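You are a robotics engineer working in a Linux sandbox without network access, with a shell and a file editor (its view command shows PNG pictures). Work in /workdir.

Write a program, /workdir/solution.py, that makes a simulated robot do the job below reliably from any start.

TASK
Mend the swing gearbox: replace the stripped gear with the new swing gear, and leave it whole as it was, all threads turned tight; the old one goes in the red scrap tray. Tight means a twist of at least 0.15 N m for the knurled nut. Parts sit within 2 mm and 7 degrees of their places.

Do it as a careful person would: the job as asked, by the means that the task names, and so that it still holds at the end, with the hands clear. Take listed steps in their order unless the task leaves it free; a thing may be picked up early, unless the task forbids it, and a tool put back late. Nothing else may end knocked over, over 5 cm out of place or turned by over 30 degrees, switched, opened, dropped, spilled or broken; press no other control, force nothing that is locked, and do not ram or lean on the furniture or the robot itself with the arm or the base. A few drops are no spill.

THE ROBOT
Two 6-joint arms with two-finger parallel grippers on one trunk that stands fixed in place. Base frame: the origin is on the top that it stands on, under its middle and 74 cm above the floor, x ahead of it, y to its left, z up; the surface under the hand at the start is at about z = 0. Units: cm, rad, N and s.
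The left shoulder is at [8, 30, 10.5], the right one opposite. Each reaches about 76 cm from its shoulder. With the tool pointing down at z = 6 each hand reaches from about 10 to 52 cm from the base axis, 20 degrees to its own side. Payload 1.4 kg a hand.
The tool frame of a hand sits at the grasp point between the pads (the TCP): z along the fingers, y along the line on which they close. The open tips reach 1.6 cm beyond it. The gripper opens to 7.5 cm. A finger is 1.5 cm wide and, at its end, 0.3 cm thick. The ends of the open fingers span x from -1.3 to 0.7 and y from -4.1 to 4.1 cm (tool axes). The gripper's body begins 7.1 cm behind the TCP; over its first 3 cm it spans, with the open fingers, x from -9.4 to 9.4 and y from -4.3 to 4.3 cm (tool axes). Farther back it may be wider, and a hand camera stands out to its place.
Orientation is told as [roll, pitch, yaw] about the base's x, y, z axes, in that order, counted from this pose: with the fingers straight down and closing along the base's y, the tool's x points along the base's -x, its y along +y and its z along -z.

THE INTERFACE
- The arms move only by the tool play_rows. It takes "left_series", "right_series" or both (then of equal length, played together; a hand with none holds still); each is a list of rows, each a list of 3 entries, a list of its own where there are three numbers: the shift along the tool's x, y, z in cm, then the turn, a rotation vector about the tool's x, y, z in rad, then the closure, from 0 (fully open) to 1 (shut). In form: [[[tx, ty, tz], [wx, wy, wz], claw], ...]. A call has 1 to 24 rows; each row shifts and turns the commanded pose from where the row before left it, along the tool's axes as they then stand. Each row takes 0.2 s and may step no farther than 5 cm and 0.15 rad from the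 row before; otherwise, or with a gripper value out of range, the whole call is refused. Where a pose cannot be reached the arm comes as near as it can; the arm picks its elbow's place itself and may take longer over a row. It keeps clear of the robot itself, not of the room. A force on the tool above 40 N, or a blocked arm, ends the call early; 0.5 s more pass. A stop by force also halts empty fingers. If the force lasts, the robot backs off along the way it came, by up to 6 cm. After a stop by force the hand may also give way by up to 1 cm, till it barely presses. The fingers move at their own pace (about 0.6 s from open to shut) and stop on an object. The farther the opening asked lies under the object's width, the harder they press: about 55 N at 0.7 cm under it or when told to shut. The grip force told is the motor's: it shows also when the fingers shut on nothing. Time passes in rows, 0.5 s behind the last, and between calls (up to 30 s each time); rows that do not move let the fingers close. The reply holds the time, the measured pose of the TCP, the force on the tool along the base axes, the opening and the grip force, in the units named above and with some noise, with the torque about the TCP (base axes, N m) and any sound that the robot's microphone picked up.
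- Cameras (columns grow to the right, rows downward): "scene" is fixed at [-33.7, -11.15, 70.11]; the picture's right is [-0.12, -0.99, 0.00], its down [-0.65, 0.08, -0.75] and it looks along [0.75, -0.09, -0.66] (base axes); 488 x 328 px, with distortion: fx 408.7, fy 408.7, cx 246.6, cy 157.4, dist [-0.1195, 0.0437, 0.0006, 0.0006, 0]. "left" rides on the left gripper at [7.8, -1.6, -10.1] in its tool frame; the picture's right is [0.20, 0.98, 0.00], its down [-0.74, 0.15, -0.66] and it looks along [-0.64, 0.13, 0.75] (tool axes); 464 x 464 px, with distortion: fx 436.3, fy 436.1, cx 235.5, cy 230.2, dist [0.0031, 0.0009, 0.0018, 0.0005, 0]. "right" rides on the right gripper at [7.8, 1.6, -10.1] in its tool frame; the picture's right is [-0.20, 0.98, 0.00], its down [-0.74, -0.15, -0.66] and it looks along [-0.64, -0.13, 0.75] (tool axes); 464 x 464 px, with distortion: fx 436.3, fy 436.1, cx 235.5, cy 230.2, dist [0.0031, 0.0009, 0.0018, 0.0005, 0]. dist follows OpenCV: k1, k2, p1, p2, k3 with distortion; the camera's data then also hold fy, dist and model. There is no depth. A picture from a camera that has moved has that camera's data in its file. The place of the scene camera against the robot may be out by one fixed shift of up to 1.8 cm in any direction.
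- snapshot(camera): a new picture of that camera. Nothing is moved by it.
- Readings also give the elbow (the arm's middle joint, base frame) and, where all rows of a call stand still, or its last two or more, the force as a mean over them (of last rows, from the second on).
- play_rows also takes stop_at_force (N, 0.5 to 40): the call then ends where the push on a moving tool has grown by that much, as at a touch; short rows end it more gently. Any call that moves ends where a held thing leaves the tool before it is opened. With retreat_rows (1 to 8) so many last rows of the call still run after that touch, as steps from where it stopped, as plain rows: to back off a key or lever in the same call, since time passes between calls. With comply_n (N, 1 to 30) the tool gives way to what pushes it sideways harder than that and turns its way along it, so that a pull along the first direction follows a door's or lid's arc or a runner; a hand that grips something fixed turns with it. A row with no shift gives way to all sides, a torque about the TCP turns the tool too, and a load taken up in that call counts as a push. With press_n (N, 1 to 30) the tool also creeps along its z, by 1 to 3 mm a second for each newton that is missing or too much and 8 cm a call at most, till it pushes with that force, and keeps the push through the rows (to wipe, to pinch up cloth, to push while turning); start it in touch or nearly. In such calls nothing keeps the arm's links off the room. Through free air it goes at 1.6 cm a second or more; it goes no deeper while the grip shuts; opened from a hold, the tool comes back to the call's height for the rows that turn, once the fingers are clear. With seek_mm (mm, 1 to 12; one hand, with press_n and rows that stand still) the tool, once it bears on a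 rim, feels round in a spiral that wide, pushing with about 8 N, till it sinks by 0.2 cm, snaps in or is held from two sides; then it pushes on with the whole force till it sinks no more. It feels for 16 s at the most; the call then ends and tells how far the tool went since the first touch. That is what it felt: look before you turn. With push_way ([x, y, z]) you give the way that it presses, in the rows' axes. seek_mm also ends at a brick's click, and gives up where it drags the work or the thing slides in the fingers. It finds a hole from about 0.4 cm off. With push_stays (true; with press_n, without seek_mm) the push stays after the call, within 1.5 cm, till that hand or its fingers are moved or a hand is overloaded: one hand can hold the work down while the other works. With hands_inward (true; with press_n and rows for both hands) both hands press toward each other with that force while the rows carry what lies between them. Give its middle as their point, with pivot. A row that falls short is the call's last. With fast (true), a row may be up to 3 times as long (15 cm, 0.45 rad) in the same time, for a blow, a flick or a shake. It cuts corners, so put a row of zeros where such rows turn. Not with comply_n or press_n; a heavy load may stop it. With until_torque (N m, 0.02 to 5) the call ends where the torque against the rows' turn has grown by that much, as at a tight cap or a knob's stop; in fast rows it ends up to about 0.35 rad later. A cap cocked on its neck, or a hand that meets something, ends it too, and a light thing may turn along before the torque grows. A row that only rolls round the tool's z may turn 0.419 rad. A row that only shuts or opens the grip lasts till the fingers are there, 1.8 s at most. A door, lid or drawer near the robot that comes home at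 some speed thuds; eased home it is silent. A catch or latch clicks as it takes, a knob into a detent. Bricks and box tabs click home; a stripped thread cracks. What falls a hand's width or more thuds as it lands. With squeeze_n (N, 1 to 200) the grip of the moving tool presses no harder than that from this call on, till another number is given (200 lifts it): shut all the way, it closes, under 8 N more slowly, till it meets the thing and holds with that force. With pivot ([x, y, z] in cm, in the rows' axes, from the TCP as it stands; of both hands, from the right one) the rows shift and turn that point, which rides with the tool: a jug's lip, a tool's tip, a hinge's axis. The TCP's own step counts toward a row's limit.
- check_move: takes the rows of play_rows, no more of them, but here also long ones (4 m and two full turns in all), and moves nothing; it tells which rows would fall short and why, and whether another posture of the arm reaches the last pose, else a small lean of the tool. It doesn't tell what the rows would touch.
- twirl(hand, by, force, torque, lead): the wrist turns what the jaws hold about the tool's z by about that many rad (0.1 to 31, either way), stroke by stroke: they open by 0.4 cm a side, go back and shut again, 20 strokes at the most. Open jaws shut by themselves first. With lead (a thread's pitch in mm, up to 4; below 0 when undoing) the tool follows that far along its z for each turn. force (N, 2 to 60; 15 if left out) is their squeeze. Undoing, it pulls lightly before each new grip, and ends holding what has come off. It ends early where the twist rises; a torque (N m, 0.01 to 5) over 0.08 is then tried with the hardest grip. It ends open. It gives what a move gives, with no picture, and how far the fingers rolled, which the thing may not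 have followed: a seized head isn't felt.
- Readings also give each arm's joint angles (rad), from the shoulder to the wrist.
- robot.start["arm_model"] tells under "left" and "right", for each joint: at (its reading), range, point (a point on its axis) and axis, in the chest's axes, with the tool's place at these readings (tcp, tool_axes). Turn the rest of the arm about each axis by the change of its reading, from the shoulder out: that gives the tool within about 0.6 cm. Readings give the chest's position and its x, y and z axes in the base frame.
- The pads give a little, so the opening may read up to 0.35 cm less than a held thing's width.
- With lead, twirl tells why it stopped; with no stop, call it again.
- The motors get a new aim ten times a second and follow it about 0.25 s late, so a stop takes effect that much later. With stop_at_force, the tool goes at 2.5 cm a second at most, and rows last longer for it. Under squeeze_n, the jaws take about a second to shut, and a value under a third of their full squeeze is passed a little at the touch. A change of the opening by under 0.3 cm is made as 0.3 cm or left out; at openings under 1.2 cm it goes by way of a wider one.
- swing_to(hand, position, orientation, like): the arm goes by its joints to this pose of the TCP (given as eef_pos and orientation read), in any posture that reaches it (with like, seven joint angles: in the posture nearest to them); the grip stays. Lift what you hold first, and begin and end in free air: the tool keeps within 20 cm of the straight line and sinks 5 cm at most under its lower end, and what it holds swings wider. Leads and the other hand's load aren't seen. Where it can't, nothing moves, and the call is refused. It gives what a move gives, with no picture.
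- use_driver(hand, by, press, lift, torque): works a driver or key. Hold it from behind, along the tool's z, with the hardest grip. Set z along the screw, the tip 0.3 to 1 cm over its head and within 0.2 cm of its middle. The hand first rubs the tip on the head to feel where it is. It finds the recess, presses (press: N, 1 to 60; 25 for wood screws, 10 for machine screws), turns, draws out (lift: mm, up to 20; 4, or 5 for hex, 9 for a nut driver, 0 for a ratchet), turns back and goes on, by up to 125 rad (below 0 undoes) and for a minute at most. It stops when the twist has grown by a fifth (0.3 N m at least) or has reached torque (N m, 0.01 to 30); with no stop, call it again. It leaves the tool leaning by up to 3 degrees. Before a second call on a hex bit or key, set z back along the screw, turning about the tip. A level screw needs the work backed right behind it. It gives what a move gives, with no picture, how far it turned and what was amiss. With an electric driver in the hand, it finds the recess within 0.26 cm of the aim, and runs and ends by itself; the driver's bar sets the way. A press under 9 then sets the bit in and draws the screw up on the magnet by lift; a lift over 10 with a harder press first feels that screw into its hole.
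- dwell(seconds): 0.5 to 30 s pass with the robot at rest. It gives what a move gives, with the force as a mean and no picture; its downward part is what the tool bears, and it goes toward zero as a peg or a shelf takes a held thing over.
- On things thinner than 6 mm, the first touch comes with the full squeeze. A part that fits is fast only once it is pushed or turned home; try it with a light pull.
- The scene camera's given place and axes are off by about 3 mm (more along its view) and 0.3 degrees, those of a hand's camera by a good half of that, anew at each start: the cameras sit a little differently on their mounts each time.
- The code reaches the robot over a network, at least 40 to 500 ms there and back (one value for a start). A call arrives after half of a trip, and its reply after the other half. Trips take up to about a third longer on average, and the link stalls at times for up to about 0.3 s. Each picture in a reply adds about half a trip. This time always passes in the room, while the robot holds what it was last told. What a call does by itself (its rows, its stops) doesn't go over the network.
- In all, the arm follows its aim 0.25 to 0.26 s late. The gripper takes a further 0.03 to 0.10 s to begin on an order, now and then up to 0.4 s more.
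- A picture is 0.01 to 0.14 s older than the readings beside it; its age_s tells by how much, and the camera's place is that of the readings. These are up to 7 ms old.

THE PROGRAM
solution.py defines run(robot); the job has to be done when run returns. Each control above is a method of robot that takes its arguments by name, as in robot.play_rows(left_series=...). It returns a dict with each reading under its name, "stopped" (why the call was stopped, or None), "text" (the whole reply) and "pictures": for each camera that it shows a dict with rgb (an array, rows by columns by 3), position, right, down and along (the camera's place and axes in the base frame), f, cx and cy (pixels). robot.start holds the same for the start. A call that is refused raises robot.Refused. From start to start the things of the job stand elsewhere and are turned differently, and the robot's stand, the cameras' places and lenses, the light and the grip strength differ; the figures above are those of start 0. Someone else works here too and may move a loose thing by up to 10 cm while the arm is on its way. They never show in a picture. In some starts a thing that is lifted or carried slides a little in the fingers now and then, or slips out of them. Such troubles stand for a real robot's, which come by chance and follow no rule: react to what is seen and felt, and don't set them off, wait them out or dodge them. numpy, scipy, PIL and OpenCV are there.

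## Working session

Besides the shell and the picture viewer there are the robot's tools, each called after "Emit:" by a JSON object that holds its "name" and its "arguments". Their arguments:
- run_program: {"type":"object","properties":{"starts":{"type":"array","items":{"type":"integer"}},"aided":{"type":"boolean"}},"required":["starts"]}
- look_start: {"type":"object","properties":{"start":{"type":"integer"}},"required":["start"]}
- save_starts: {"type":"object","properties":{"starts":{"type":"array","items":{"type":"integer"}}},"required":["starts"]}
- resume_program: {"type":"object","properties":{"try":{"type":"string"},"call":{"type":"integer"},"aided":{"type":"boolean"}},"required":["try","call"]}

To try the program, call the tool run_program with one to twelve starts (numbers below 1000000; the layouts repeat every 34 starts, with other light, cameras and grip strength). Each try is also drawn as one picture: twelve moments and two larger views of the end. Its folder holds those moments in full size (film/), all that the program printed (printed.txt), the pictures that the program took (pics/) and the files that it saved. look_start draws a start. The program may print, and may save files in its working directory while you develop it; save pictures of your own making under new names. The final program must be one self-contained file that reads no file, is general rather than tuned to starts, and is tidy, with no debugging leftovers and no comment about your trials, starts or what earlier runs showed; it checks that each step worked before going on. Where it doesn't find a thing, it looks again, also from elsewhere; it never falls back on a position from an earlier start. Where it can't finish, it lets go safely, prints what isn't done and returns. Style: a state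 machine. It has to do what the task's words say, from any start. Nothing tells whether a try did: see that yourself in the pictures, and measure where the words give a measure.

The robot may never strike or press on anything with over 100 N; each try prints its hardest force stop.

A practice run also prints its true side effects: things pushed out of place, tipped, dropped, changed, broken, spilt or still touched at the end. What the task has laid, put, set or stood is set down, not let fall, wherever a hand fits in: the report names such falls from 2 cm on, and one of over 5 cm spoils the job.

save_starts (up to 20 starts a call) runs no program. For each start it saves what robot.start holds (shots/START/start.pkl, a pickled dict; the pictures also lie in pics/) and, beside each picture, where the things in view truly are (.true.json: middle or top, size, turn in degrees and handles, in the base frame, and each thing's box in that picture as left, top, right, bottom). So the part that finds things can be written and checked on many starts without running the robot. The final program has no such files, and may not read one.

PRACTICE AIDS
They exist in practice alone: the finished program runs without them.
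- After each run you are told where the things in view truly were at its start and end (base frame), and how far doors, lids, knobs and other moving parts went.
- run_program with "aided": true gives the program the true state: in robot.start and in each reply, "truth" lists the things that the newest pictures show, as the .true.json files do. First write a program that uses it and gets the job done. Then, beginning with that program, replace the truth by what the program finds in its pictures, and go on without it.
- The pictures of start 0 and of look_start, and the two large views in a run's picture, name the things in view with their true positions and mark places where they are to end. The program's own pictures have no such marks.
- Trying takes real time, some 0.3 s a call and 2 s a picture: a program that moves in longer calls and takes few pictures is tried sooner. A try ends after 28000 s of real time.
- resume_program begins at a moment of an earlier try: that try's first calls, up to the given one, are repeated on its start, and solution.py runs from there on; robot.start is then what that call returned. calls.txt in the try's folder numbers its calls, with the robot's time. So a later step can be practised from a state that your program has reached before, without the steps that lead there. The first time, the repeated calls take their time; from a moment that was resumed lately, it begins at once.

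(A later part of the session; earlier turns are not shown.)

```bash
cd /workdir && grep -E "^(FOUND|TRUE|DROP|TROUBLE|SLID|spot|hold)| find |squeeze_n| hand " runs/040_start162/log.txt | sed 's/e=\[.*w=/w=/' | cut -c1-150 | grep -v "find.* 0\.4[0-9]" | head -120
```

```text
hold [ 5.25 -0.    0.  ] [ 27.78 -26.18   2.19]
    .400 r1 {'squeeze_n': 25} t=539.8 p=[ 28.74 -26.47   2.29] s=[ 6.  2. -2.] w=2.2 g=20.3 
  #402 first nut hand 0.83 [0.07 0.   2.21] [-0. -0.] 150
DROP first nut [ 22.69 -28.41  12.15]
TROUBLE practice drop
  #413-423 find first nut 0.82 309 [ 22.77 -28.39   0.61] 0 
  #425-435 find first nut 0.83 310 [ 22.78 -28.34   0.61] 0 
FOUND [ 22.78 -28.34   0.61] 0.2721492846680867
TRUE ([34.7, -29.4, 0.7], 0) ([23.6, -28.8, 0.7], 0)
hold [-5.68  0.25  0.1 ] [ 22.77 -28.34   2.15]
    .446 r1 {'squeeze_n': 25} t=645.3 p=[ 23.53 -28.79   2.12] s=[-5.  2. -3.] w=2.19 g=21.0 
  #448 first nut hand 0.84 [-0.07 -0.01  2.09] [-0.1  0.1] -180
spot [ 26. -25.   0.] [-34.51   0.13   0.04] nan
  #450 first nut hand 0.84 [-0.08 -0.01  2.09] [-0.1  0.1] -180
hold [-0.09 -0.    0.  ] [ 41.07 -23.93   5.2 ]
    .489 r1 {'squeeze_n': 40} t=692.3 p=[ 41.83 -24.34   5.15] s=[-0.  2. -2.] w=1.2 g=32.3 
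  #491 worm wheel hand 0.84 [-0.1  -0.03  5.2 ] [0.1 0.2] -120
DROP worm wheel [ 42.45 -23.03  15.28]
TROUBLE practice drop
  #514-524 find worm wheel 0.58 610 [ 49.12 -12.29   1.39] 108 
  #526-536 find worm wheel 0.60 704 [ 49.08 -12.26   1.36] 107 
FOUND [ 49.08 -12.26   1.36] 107.34228348174723
TRUE ([49.9, -13.1, 1.3], 107)
hold [-51.37   8.91  -9.49] [ 49.5  -12.51   2.13]
    .575 r1 {'squeeze_n': 40} t=872.0 p=[ 50.27 -12.73   2.6 ] s=[-55.   9. -13.] w=1.2 g=31.3 
  #577 worm wheel hand 0.44 [ 3.03  0.05 -0.54] [-49.6  -0.6] 0
spot [ 45.   -38.     1.48] [86.4   3.24 42.85] 77.28826570838739
SLID 0.42 0.60 [ 0.22  0.06 -0.05  0.01 -0.06  0.01]
  #580 worm wheel hand 0.60 [ 3.09  0.06 -0.5 ] [-51.2  -0.9] 1
TROUBLE the worm wheel is yet to be seen standing
  #599-609 find worm wheel 0.63 693 [ 46.17 -35.12   1.26] 107 
  #611-621 find worm wheel 0.61 699 [ 46.19 -35.09   1.3 ] 107 
FOUND [ 46.19 -35.09   1.3 ] 107.0249598919773
TRUE ([47.0, -35.7, 1.3], 106)
hold [57.04 -5.67 -7.79] [ 46.75 -34.41   2.13]
    .641 r1 {'squeeze_n': 40} t=1002.7 p=[ 47.39 -35.02   2.34] s=[ 57.  -4. -12.] w=1.22 g=30.7 
  #643 worm wheel hand 0.49 [3.27 0.04 0.57] [-56.8  -0.4] -0
spot [ 43.   -32.     0.87] [87.02  2.69 42.89] 54.36154415018907
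  #645 worm wheel hand 0.52 [3.27 0.01 0.55] [-56.8  -0.4] -0
TROUBLE the worm wheel is yet to be seen standing
  #664-674 find worm wheel 0.59 695 [ 43.48 -30.51   2.55] 39 
  #676-686 find worm wheel 0.57 666 [ 43.48 -30.5    2.55] 39 
FOUND [ 43.48 -30.5    2.55] 38.77380415338975
TRUE ([44.3, -31.1, 2.5], 38)
hold [-102.21   -7.26  -32.24] [ 43.69 -29.5    3.98]
    .712 r1 {'squeeze_n': 40} t=1131.8 p=[ 44.63 -29.84   4.28] s=[-103.   -4.  -32.] w=1.2 g=31.2 
  #714 worm wheel hand 0.58 [-0.37  0.01  4.26] [5.  0.1] 0
spot [ 44. -36.   0.] [89.96 -0.07 -5.02] nan
  #717 worm wheel hand 0.54 [-0.38  0.01  4.27] [5.1 0.1] 0
TROUBLE the worm wheel is yet to be seen standing
  #735-745 find worm wheel 0.62 662 [ 44.02 -35.89   2.59] 0 
  #747-757 find worm wheel 0.64 664 [ 44.05 -35.78   2.54] 0 
FOUND [ 44.05 -35.78   2.54] 0.3748604721927405
TRUE ([44.8, -36.4, 2.6], 0)
hold [113.57  -0.23  -0.3 ] [ 44.06 -35.77   5.21]
    .772 r1 {'squeeze_n': 40} t=1258.5 p=[ 44.82 -36.57   5.42] s=[111.   2.  -2.] w=1.2 g=31.0 
  #774 worm wheel hand 0.86 [-0.01 -0.04  5.12] [-0.4  0.3] -75
spot [ 41. -24.  -0.] [-0.02  0.37  0.32] nan
  #776 worm wheel hand 0.82 [-0.   -0.04  5.12] [-0.4  0.3] -75
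hold [ 4.42 -0.    0.  ] [ 33.89 -29.06   2.02]
    .800 r1 {'squeeze_n': 25} t=1293.6 p=[ 34.64 -29.47   1.98] s=[ 4.  2. -3.] w=2.13 g=21.1 
  #802 second nut hand 0.84 [-0.02 -0.03  2.14] [-0.5 -0.1] 135
DROP second nut [ 35.77 -30.04  12.08]
TROUBLE practice drop
  #813-823 find second nut 0.77 447 [ 40.57 -30.9    0.65] 180 
  #825-835 find second nut 0.76 448 [ 40.58 -30.87   0.63] 179 
FOUND [ 40.58 -30.87   0.63] 179.3829873212808
TRUE ([41.4, -31.4, 0.7], 180) ([26.8, -25.6, 0.7], 0)
hold [ 1.59 30.69  0.31] [ 39.81 -30.86   1.74]
    .851 r1 {'squeeze_n': 25} t=1398.9 p=[ 40.61 -31.54   2.14] s=[ 1. 33. -1.] w=2.13 g=21.7 
  #853 second nut hand 0.83 [-0.52 -0.02  0.69] [29.6  0.3] -0
spot [ 42.   -33.     1.67] [-90.03   0.37  29.79] 119.06065710308076
  #855 second nut hand 0.76 [-0.5  -0.    0.68] [29.6  0.3] -0
TROUBLE the second nut is yet to be seen standing
  #875-885 find second nut 0.50 309 [ 42.36 -30.87   0.57] 0 
  #875-885 find second nut 0.80 446 [ 42.34 -31.     0.64] 180 
  #887-897 find second nut 0.75 448 [ 42.35 -30.94   0.62] 179 
FOUND [ 42.35 -30.94   0.62] 179.3649806357143
TRUE ([43.2, -31.5, 0.7], 180) ([26.8, -25.6, 0.7], 0)
hold [47.45 20.93 22.22] [ 41.81 -31.48   1.74]
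    .917 r1 {'squeeze_n': 25} t=1525.6 p=[ 42.7  -32.16   1.84] s=[48. 22. 19.] w=2.13 g=21.9 
  #919 second nut hand 0.84 [-0.49 -0.02  0.69] [29.4  0.3] 49
spot [ 42.   -33.     1.67] [-90.     0.3   29.79] 119.30574245395557
  #922 second nut hand 0.78 [-0.5  -0.02  0.7 ] [29.4  0.3] 49
TROUBLE the second nut is yet to be seen standing
  #943-953 find second nut 0.78 446 [ 42.37 -30.81   0.63] 180 
  #955-965 find second nut 0.74 448 [ 42.4  -30.78   0.6 ] 179 
FOUND [ 42.4  -30.78   0.6 ] 179.44789551865904
TRUE ([43.2, -31.3, 0.7], 180) ([26.8, -25.6, 0.7], 0)
hold [-72.68  -9.17  29.07] [ 42.6  -31.51   1.74]
    .1001 r1 {'squeeze_n': 25} t=1666.6 p=[ 42.8  -32.     1.18] s=[-72.  -8.  24.] w=2.2 g=20.4 
  #1003 second nut hand 0.82 [ 0.41 -0.01  0.78] [-30.   -0.1] -77
spot [ 43.   -33.     1.46] [90.35 -0.16 42.97] 105.43717487804606
  #1006 second nut hand 0.72 [0.44 0.01 0.77] [-29.9  -0.1] -77
TROUBLE the second nut is yet to be seen standing
  #1027-1037 find second nut 0.83 310 [ 43.07 -34.46   0.68] 1 
  #1039-1049 find second nut 0.82 310 [ 43.09 -34.4    0.6 ] 1 
FOUND [ 43.09 -34.4    0.6 ] 0.6058541942460314
TRUE ([43.9, -35.0, 0.7], 0) ([26.8, -25.6, 0.7], 0)
hold [81.72  0.15 -0.59] [ 43.09 -34.39   2.16]
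    .1069 r1 {'squeeze_n': 25} t=1799.1 p=[ 43.95 -35.04   2.38] s=[82.  2. -2.] w=2.17 g=21.1 
  #1071 second nut hand 0.76 [-0.09  0.01  2.18] [0.4 0.1] -105
spot [ 31. -29.   0.] [ 0.02 -0.44  0.06] nan
  #1073 second nut hand 0.88 [-0.07 -0.02  2.17] [0.6 0.1] -105
```

```bash
cd /workdir; ls; ls dev tmp | head -100; wc -l dev/*.py
```

```text
dev
mont.py
pics
runs
shots
solution.py
start0
tmp
dev:
__pycache__
arm.py
bench.py
build.py
cam.py
crop.py
data.py
dbg.py
drop.py
ed.py
exp.py
exph.py
fake.py
geo.py
hand.py
job.py
kin.py
lib.py
main.py
models.py
old
parts.py
plot.py
set.py
show.py
sum.py
t1.py
t10.py
t11.py
t12.py
t13.py
t14.py
t15.py
t16.py
t17.py
t18.py
t19.py
t2.py
t20.py
t21.py
t22.py
t23.py
t24.py
t25.py
t26.py
t27.py
t28.py
t29.py
t3.py
t30.py
t4.py
t5.py
t6.py
t7.py
t8.py
t9.py
tool.py
vis.py

tmp:
a.png
b.png
dev038
e_drop.py
fake
finger.pkl
fits35.pkl
fits36.pkl
fits37.pkl
fits38.pkl
fits39.pkl
fits40.pkl
fits41.pkl
fits42.pkl
fits43.pkl
fits44.pkl
fits45.pkl
fits46.pkl
fits47.pkl
fits48.pkl
keep.py
log.txt
m0.png
m1.png
m2.png
o1.txt
o2.txt
open.pkl
p5.pkl
smoke
solution_026.py
solution_038.py
t_f2.py
t_find.py
t_self.py
   331 dev/arm.py
   316 dev/bench.py
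    19 dev/build.py
    15 dev/cam.py
    24 dev/crop.py
    17 dev/data.py
    73 dev/dbg.py
    19 dev/drop.py
     9 dev/ed.py
    47 dev/exp.py
     8 dev/exph.py
    20 dev/fake.py
    83 dev/geo.py
    14 dev/hand.py
   477 dev/job.py
    42 dev/kin.py
    38 dev/lib.py
     5 dev/main.py
   104 dev/models.py
   127 dev/parts.py
     7 dev/plot.py
    14 dev/set.py
    26 dev/show.py
    11 dev/sum.py
    17 dev/t1.py
    14 dev/t10.py
    27 dev/t11.py
    29 dev/t12.py
    37 dev/t13.py
    12 dev/t14.py
    36 dev/t15.py
    17 dev/t16.py
    24 dev/t17.py
    14 dev/t18.py
    26 dev/t19.py
    27 dev/t2.py
    17 dev/t20.py
    12 dev/t21.py
     9 dev/t22.py
    13 dev/t23.py
    16 dev/t24.py
    25 dev/t25.py
    16 dev/t26.py
    10 dev/t27.py
    11 dev/t28.py
    23 dev/t29.py
    20 dev/t3.py
    23 dev/t30.py
    35 dev/t4.py
    34 dev/t5.py
    52 dev/t6.py
    32 dev/t7.py
    33 dev/t8.py
    15 dev/t9.py
    56 dev/tool.py
   369 dev/vis.py
  2947 total
```

```bash
cd /workdir; cat dev/job.py
```

```text
from bench import *

# ---------------------------------------------------------------- the job

# Where a part is tried that does not go in, in the tool's x and y.
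TAPS = 0.14 * np.array([(0, 0), (0, 0), (1, 0), (-1, 0), (0, 1), (0, -1), (1.2, 1), (-1.2, -1), (-1.2, 1), (1.2, -1),
                        (2.2, 0), (-2.2, 0)])
BESIDE = (0.0, 0.4)   # where a nut surely meets the top of its stud


class Job(Bench):
    """A state machine. Each state is a method that returns the next state."""

    def __init__(self, robot):
        super().__init__(robot)
        first, second = self.nuts
        self.steps = [(first, LOOSE), (second, LOOSE), (self.cover, LOOSE), (self.wheel, LOOSE),
                      (self.old_gear, SCRAP), (self.new_gear, SEAT), (self.wheel, SEAT), (self.cover, SEAT),
                      (second, SEAT), (first, SEAT)]
        self.failures = 0

    @property
    def part(self):
        return self.steps[0][0]

    def run(self):
        state, last_resorts = self.survey, {self.give_up: self.withdraw, self.withdraw: None}
        while state:
            dbg_state(self, state)
            try:
                state = state()
            except (Trouble, self.robot.Refused) as trouble:
                print(f"{state.__name__}: {trouble}")
                dbg_log('TROUBLE', trouble)
                self.failures += 1
                state = last_resorts.get(state, self.recover if self.failures < 12 else self.give_up)

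    # Helpers

    def sight(self, part):
        """Looks, and finds again what the hand is about to take or to fill."""
        picture = self.look()
        found = self.sight_box(picture, part.at != LOOSE)
        if part.at == LOOSE:
            found = self.sight_loose(picture, part, 2.5) or self.masked(part)
        elif part.at == SEAT and part.threaded:
            found = self.sight_seated(picture, part, 0.25)
        elif part.at == HAND and not part.sure:
            self.set_down(part)
            raise Trouble(f"the {part.name} is not seen well in the hand")
        if not found:
            raise Trouble(f"the {part.name if part.at != HAND else 'gearbox'} is not where it was")

    def line_up(self, part, goal, within):
        """Brings the hand to a pose that follows what the camera shows."""
        for _ in range(4):
            self.arm.settle(goal(), 0.7 * within)
            before = goal()
            self.sight(part)
            if norm(goal()[:3, 3] - before[:3, 3]) > 1.0:
                raise Trouble("the work has moved")
            miss = self.arm.pose[:3, 3] - goal()[:3, 3]
            dbg_log('line_up', miss, np.degrees(gap(self.arm.pose, goal())[3:]))
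            if norm(miss * (1, 1, 0.5)) < within:
                return

    def best(self, choices, width, part, rise):
        """Of (cost, tool poses, choice), the cheapest choice whose poses have room and lie in reach."""
        fitting = []
        for cost, tools, choice in sorted(choices, key=lambda entry: entry[0]):
            if len(fitting) < 6 and all(self.arm.reaches(tool, rise) for tool in tools):
                room = min(self.room(tool, width, part) for tool in tools)
                if room > 0.05:
                    fitting.append((cost - 2 * min(room, 0.5), choice))
        return min(fitting, key=lambda entry: entry[0])[1] if fitting else None

    def awkward(self, tool):
        """What a tool pose costs: for its roll, of which each failure favours another, and for a poor view."""
        toward = apply(self.box, (-1, 2, 0))[:2] - tool[:2, 3]
        roll = self.arm.stance(tool)[0] - (0.0, 0.0, 0.9, -0.9, 1.5, -1.5)[self.failures % 6]
        return 0.5 * roll ** 2 + 0.1 * float(tool[:2, 0] @ toward) * (self.beside_box(tool[:3, 3]) < 2)

    def stroke_ends(self, nut):
        """The least and the greatest roll at which the hand can hold the nut on its stud."""
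        place = apply(self.box, nut.seat[:3, 3] + nut.hang * UP)
        rolls = np.arange(-2.1, 2.11, 0.05)
        free = "".join("x" if self.arm.reaches(self.arm.facing(place, roll), 0.9) else " " for roll in rolls)
        longest = max(free.split(), key=len, default="")
        if len(longest) < 20:
            raise Trouble(f"the {nut.name} is out of reach")
        return rolls[free.index(longest) + 1], rolls[free.index(longest) + len(longest) - 2]

    def on_nut(self, nut, roll):
        return self.arm.facing(self.where(nut)[:3, 3] + nut.hang * UP, roll)

    def roll_to(self, nut, roll, step, lead=0.0, **options):
        """Rolls the hand about the nut's stud."""
        angle = roll - self.arm.stance(self.arm.true(self.arm.command))[0]
        return self.arm.turn(self.where(nut)[:3, 3], angle, step, lead * angle / (2 * np.pi), **options)

    def regrip(self, nut, roll):
        """Lets the nut go, swings the hand back above it, measures how high it now is and comes down round it."""
        self.arm.open(nut.opening)
        self.arm.rise(1.6)
        self.roll_to(nut, roll, 0.36)
        self.arm.sync()
        self.sight(nut)
        self.arm.settle(shift(z=1.2) @ self.on_nut(nut, roll), 0.25, 3)
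        self.arm.settle(self.on_nut(nut, roll), 0.1, 5)

    def squeeze(self, part, force):
        """Shuts the fingers on the part, which centres it between them."""
        self.grip = inv(self.arm.pose) @ self.where(part)
        self.grip[1, 3] = 0.0
        self.arm.shut(force)
        if not 0.5 * part.width < self.arm.width < part.width + 0.35:
            raise Trouble(f"the fingers have not closed on the {part.name}")

    def let_go(self, part, at):
        """Opens the fingers and draws them up clear of the part."""
        pose = self.where(part)
        part.at, part.pose, part.sure = at, upright(pose), False
        if at == LOOSE:
            part.pose[2, 3] = np.clip(part.span(pose)[0], -0.25, 0.1)
        if at == SEAT:
            part.pose = shift(z=(inv(self.box) @ pose)[2, 3] - part.seat[2, 3]) @ part.seat
        self.arm.open(part.opening)
        self.arm.rise(part.span(self.where(part))[1] + 2.6 - self.arm.pose[2, 3])

    def set_down(self, part, across=False):
        """Sets the held part on bare table; with across, so that it can be taken again from its other side."""
        for tool in self.spots(part, (1.57, -1.57) if across or part.askew else (0.0, 0.6, -0.6)):
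            if self.arm.reaches(tool, 4) and self.room(shift(z=0.5) @ tool, part.opening, part) > 1.5:
                break
        else:
            self.map_table()
            raise Trouble(f"there is no room for the {part.name}")
        spot = tool @ part.pose
        dbg_log('spot', spot[:3, 3], np.degrees(self.arm.stance(tool)), np.degrees(np.arccos(spot[2, 2])))
        self.arm.travel(shift(z=3.5) @ tool, self.carry_height())
        self.sight_box(self.look(), False)
        if not self.bare(spot, part, -1.0):
            raise Trouble(f"the place for the {part.name} is no longer bare")
        if not part.askew:
            tool = spot @ inv(part.pose)
        self.arm.settle(shift(z=1.0) @ tool, 0.15)
        if not self.arm.lower(shift(z=-1.0) @ tool) or part.span(self.where(part))[0] > 0.6:
            raise Trouble(f"the {part.name} has not met the table")
        self.let_go(part, LOOSE)

    def twist(self, nut, angle, torque):
        """One stroke with the hardest grip. True if a twist of that much has ended it."""
        high = self.stroke_ends(nut)[1]
        self.squeeze(nut, 60)
        stopped = self.roll_to(nut, high - angle, 0.13, PITCH, until_torque=torque)
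        dbg_log('twist', torque, stopped, 'turned %.2f' % (high - self.arm.stance(self.arm.pose)[0]))
        self.regrip(nut, high)
        return "torque" in (stopped or "")

    # States

    def survey(self):
        """Draws both hands in and looks round for the gearbox and the trays."""
        def study(picture):
            self.note_trays(picture)
            if self.box_share < 0.7:
                seen, share = self.find_box(picture)
                if share > self.box_share:
                    self.box, self.box_share = picture.pose @ seen, share
            return self.box is not None and len(self.trays) == 2

        for arm in self.arms:
            arm.travel(arm.lookout(-0.2))
        found = study(Picture(self.robot.snapshot(camera="scene")["pictures"]["scene"]))
        for bearings in BEARINGS:
            for self.arm in self.arms:
                if not found:
                    found = any(study(picture) for picture in self.sweep(bearings))
                    self.arm.travel(self.arm.lookout(-0.2))
        if not found:
            raise Trouble("the gearbox or a tray is not to be seen")
        self.box = shift(*self.box[:2, 3]) @ spin(heading(self.box))
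        self.arm = min(self.arms, key=lambda arm: max(arm.chain.range(self.box[:3, 3]) + 22,
                                                      *map(arm.chain.range, self.trays.values())))
        return self.calibrate

    def calibrate(self):
        """Learns the working arm's errors on the gearbox, then maps the table with it."""
        if not list(self.box_views()):
            raise Trouble("the gearbox is not to be seen")
        self.map_table()
        dbg_plan(self)
        return self.approach

    def next_step(self):
        self.steps.pop(0)
        self.failures = 0
        return self.approach if self.steps else self.inspect

    def approach(self):
        """Looks whether the step's part is where it should be."""
        part = self.part
        if part.at == LOOSE:
            self.arm.open(FULL_OPEN)
            if part.pose is None:
                part.pose = shift(*self.view_tray(BLUE) + 0.4 * UP)
            pictures = self.views(part.pose[:3, 3], [0.0]) if part.sure else ()
            if not any(self.sight_loose(picture, part, 16) for picture in pictures):
                return self.search
        return self.grasp

    def search(self):
        """Seeks a part that has fallen or been moved, round about where it last was, and finds how it lies."""
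        part = self.part
        last = part.middle(part.pose)
        for middle in [last] + [last + apply(spin(self.failures + k * np.pi / 3), (15, 0, 0)) for k in range(6)]:
            pose = self.find_loose(part, middle * (1, 1, 0) + 2 * UP, 10)
            if pose is not None:
                pose = self.find_loose(part, part.middle(pose), 1.5)
            if pose is not None:
                part.pose = shift(z=max(0.0, -part.span(pose)[0])) @ pose
                part.sure, part.askew = True, bool(pose[2, 2] < 0.85)
                dbg_log('FOUND', part.middle(pose), np.degrees(np.arccos(pose[2, 2])))
                return self.grasp
        self.failures += 3
        raise Trouble(f"the {part.name} is not to be seen")

    def grasp(self):
        """Brings the open fingers round the part, by sight."""
        part = self.part
        if part.threaded and part.at == SEAT:
            roll = self.stroke_ends(part)[self.steps[0][1] == SEAT]
            hold = inv(self.where(part)) @ self.on_nut(part, roll)
        else:
            choices = []
            for hold, cost in part.holds():
                tools = [self.where(part) @ hold, self.box @ part.seat @ hold]
                choices.append((cost + self.awkward(tools[0]) + 20, tools[:1], hold))
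                if part.keyed and part.at == LOOSE and not part.askew:
                    choices.append((cost + sum(map(self.awkward, tools)), tools, hold))
            hold = self.best(choices, part.opening, part, max(part.lift, 2.5))
            if hold is None:
                raise Trouble(f"the {part.name} is out of reach")

        def goal(height):
            return shift(z=height) @ self.where(part) @ hold

        dbg_log('hold', np.degrees(self.arm.stance(goal(0))), goal(0)[:3, 3])
        hover = part.span(self.where(part))[1] + 2.3 - goal(0)[2, 3]
        height = self.carry_height() if self.beside_box(goal(0)[:3, 3]) == 0 else goal(hover)[2, 3] + 2
        self.arm.travel(self.arm.above(goal(0), height), self.carry_height())
        self.arm.open(part.opening)
        self.sight(part)
        self.arm.travel(goal(hover))
        self.line_up(part, lambda: goal(hover), 0.15)
        if self.arm.lower(goal(0.1), 0.6) and self.arm.pose[2, 3] > goal(0.4)[2, 3]:
            raise Trouble(f"the fingers have met the {part.name}")
        self.line_up(part, lambda: goal(0), 0.09)
        if part.threaded and part.at == SEAT:
            return self.screw if self.steps[0][1] == SEAT else self.unscrew
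        self.squeeze(part, part.squeeze)
        return self.lift

    def unscrew(self):
        """Turns the nut back, stroke by stroke, till it follows a light pull."""
        nut = self.part
        low, high = self.stroke_ends(nut)
        for stroke in range(int(75 / (high - low))):
            fast = nut.pose[2, 3] > nut.seat[2, 3] + 0.06
            self.squeeze(nut, nut.squeeze if fast else 60)
            self.roll_to(nut, high, 0.28 if fast else 0.13, PITCH)
            if nut.pose[2, 3] > nut.rest - 0.15 or stroke * (high - low) > 36:
                rise = self.arm.rise(0.7)
                dbg_log('pull %.2f' % rise)
                if rise > 0.2:
                    nut.pose = shift(z=rise) @ nut.pose
                    return self.lift
                self.arm.rise(0.0)
            self.regrip(nut, low)
        raise Trouble(f"the {nut.name} does not come off")

    def lift(self):
        """Draws the part straight up."""
        part = self.part
        way = max(part.gates) - part.pose[2, 3] + 0.2 if part.at == SEAT else part.lift
        self.note_grip(part, self.grip)
        if self.arm.rise(way, 0.5) < way - 2.5 * self.arm.slack:
            raise Trouble(f"the {part.name} does not come free")
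        return self.deliver

    def deliver(self):
        """Sees how the part lies in the hand, and where it has to go."""
        self.look()
        goal = LOOSE if self.part.askew else self.steps[0][1]
        return {LOOSE: self.put_aside, SCRAP: self.scrap, SEAT: self.insert}[goal]

    def put_aside(self):
        """Stands the part on the table and sees that it stays there."""
        part = self.part
        self.set_down(part)
        part.sure = not part.askew and self.sight_loose(self.look(), part, 4)
        if not part.sure:
            raise Trouble(f"the {part.name} is yet to be seen standing")
        return self.next_step

    def scrap(self):
        """Sets the stripped gear down in the red tray."""
        part = self.part
        middle = self.view_tray(RED)
        inward = apply(spin(self.arm.chain.bearing(middle)), (-1, 0, 0))
        place = middle + inward * np.clip(self.arm.chain.range(middle) - 50, 0, 1.5)
        tool = self.arm.reachable(place + (part.hang + 4.4) * UP)
        self.arm.travel(tool, self.carry_height())
        picture = self.look()
        seen = picture.colours(grid(middle + 0.4 * UP, 3.5, 0.5))
        if (seen == WOOD).sum() > 0.1 * (seen == RED).sum() or not (seen == RED).any():
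            raise Trouble("the red tray is not under the hand")
        self.arm.move(shift(z=-2.2) @ tool)
        if not self.arm.lower(shift(z=-5.5) @ tool):
            raise Trouble("the stripped gear has not met the tray's floor")
        self.let_go(part, SCRAP)
        self.arm.open(FULL_OPEN)
        seen = self.look().colours(grid(part.pose[:3, 3] * (1, 1, 0) + UP, 4.0, 0.5))
        dbg_log('scrap', np.bincount(seen, minlength=5))
        if (seen == RED).sum() < 30 or np.isin(seen, (WOOD, OTHER)).sum() < 20:
            part.at = LOOSE
            raise Trouble("the stripped gear is not seen in the red tray")
        return self.next_step

    def insert(self):
        """Lines the part up over its pin or stud and feels it down."""
        part = self.part
        choices = []
        for turn in [0.0] if part.keyed else np.arange(24) * np.pi / 12:
            tool = self.box @ part.seat @ spin(turn) @ inv(part.pose)
            cramped = part.threaded and self.arm.stance(tool)[0] < 0.2
            choices.append((self.awkward(tool) + 5 * cramped, [tool], turn))
        turn = self.best(choices, part.opening, part, part.lift)
        if turn is None:
            self.set_down(part, across=True)
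            raise Trouble(f"the {part.name} has to be gripped anew")

        def goal(height):
            tool = self.box @ shift(z=height - part.seat[2, 3]) @ part.seat @ spin(turn) @ inv(part.pose)
            return tool @ shift(*aside)

        def height():
            return (inv(self.box) @ self.where(part))[2, 3]

        aside, gates = TAPS[0], part.gates
        if part.fin:
            self.view_box()
        self.arm.travel(self.arm.above(goal(gates[0]), self.carry_height()), self.carry_height())
        self.sight(part)
        self.arm.travel(goal(gates[0] + 0.4))
        for aside in [BESIDE] * part.threaded + list(TAPS):
            for gate in gates:
                if gate != gates[0] and self.arm.lower(goal(gate)):
                    break
                self.line_up(part, lambda: goal(gate), 0.15 if aside is BESIDE else 0.05)
            self.arm.lower(goal(part.rest - 0.6))
            if part.rest + 0.35 < height() < part.pin - 0.35:
                self.arm.wiggle(self.where(part)[:3, 3])
                self.arm.lower(goal(part.rest - 0.6))
            dbg_log('proud %.2f' % (height() - part.rest), aside, (inv(self.box) @ self.where(part))[:3, 3])
            if aside is not BESIDE and height() < part.rest + (0.2 if part.threaded else 0.35):
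                break
            if aside is BESIDE or abs(height() - part.pin) < 0.3:
                self.feel_held(part, np.clip(height() - part.pin, -0.4, 0.4))
            gates = part.gates[-1:] if height() < min(part.gates) else part.gates
            self.arm.rise(gates[0] - height())
        else:
            raise Trouble(f"the {part.name} does not go in")
        if part.threaded:
            part.at, part.pose = SEAT, shift(z=part.rest - part.seat[2, 3]) @ part.seat
            self.roll_to(part, self.stroke_ends(part)[0], 0.13)
            self.regrip(part, self.stroke_ends(part)[1])
            return self.screw
        self.let_go(part, SEAT)
        return self.check_seat

    def check_seat(self):
        """Sees that the part lies right down in its place."""
        part = self.part
        part.pose = part.seat
        self.arm.open(FULL_OPEN)
        if not any(self.sight_seated(picture, part, 0.6) for picture in self.box_views()):
            raise Trouble(f"the {part.name} is not seen in its place")
        if part.pose[2, 3] > part.seat[2, 3] + 0.18:
            raise Trouble(f"the {part.name} stands proud")
        part.pose, part.sure = shift(z=part.seat[2, 3] - part.pose[2, 3]) @ part.pose, True
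        return self.next_step

    def screw(self):
        """Runs the nut down its stud with a light grip."""
        nut = self.part
        low, high = self.stroke_ends(nut)
        for _ in range(int(40 / (high - low))):
            if nut.pose[2, 3] < nut.seat[2, 3] + 0.13:
                break
            self.squeeze(nut, 20)
            if nut.pose[2, 3] > nut.rest - 0.1:
                self.arm.rise(-0.4)
            self.roll_to(nut, low, 0.28, PITCH)
            self.regrip(nut, high)
        if nut.pose[2, 3] > nut.rest - 0.12:
            raise Trouble(f"the {nut.name} does not run down")
        return self.tighten

    def tighten(self):
        """Turns the nut till the twist stops the hand, gives it a firm last turn, and tries that it holds."""
        nut = self.part
        low, high = self.stroke_ends(nut)
        for _ in range(int(45 / (high - low))):
            if self.twist(nut, high - low, 0.25):
                self.twist(nut, 0.7, 0.7)
                if self.twist(nut, 0.7, 0.25) and nut.pose[2, 3] < nut.seat[2, 3] + 0.22:
                    self.arm.rise(2.0)
                    return self.next_step
        raise Trouble(f"the {nut.name} does not come tight")

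    def inspect(self):
        """Looks the mended gearbox over."""
        self.arm.open(FULL_OPEN)
        unseen = self.nuts + [self.cover]
        for picture in self.box_views():
            unseen = [part for part in unseen
                      if not self.sight_seated(picture, part, 0.1) or part.pose[2, 3] > part.seat[2, 3] + 0.2]
            if not unseen:
                break
        for part in unseen:
            print(f"The {part.name} is not seen right down in its place.")
        return self.withdraw

    def recover(self):
        """Gets the hand clear after a step has failed, and takes that step up again."""
        if self.box is None or self.arm is None or len(self.trays) < 2:
            return self.survey
        if not self.arm.errors.any():
            return self.calibrate
        if not self.steps:
            return self.withdraw
        part = self.held
        if part and self.arm.width < 0.5 * part.width:
            dbg_log('LOST')
            part.at, part.pose, part.sure = LOOSE, shift(*self.where(part)[:2, 3]), False
        if not self.held:
            self.arm.open(max(self.arm.width, self.part.opening))
        self.arm.escape(min(self.carry_height(), self.arm.pose[2, 3] + 3.5))
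        self.view_box()
        return self.deliver if self.held else self.approach

    def give_up(self):
        """Sets down what the hand still holds."""
        if self.held:
            self.set_down(self.held)
        return self.withdraw

    def withdraw(self):
        """Tells how the job stands, lets go of anything where it is borne, and draws the hand clear."""
        for part, goal in self.steps:
            tight = " and turned tight" if part.threaded and goal == SEAT else ""
            print(f"Not done: the {part.name} is yet to be put {goal}{tight}.")
        if not self.steps:
            print("The gearbox is mended.")
        if self.arm and self.box is not None:
            if self.held:
                self.arm.lower(shift(z=-1.0 - self.where(self.held)[2, 3]) @ self.arm.pose)
                self.let_go(self.held, LOOSE)
            self.arm.open(max(self.arm.width, 3.1))
            parks = [self.arm.lookout(inward) for inward in (-0.6, -0.3, 0.0, 0.3)]
            self.arm.travel(max(parks, key=lambda pose: self.beside_box(pose[:3, 3])), self.carry_height())
        return None


def run(robot):
    Job(robot).run()
```

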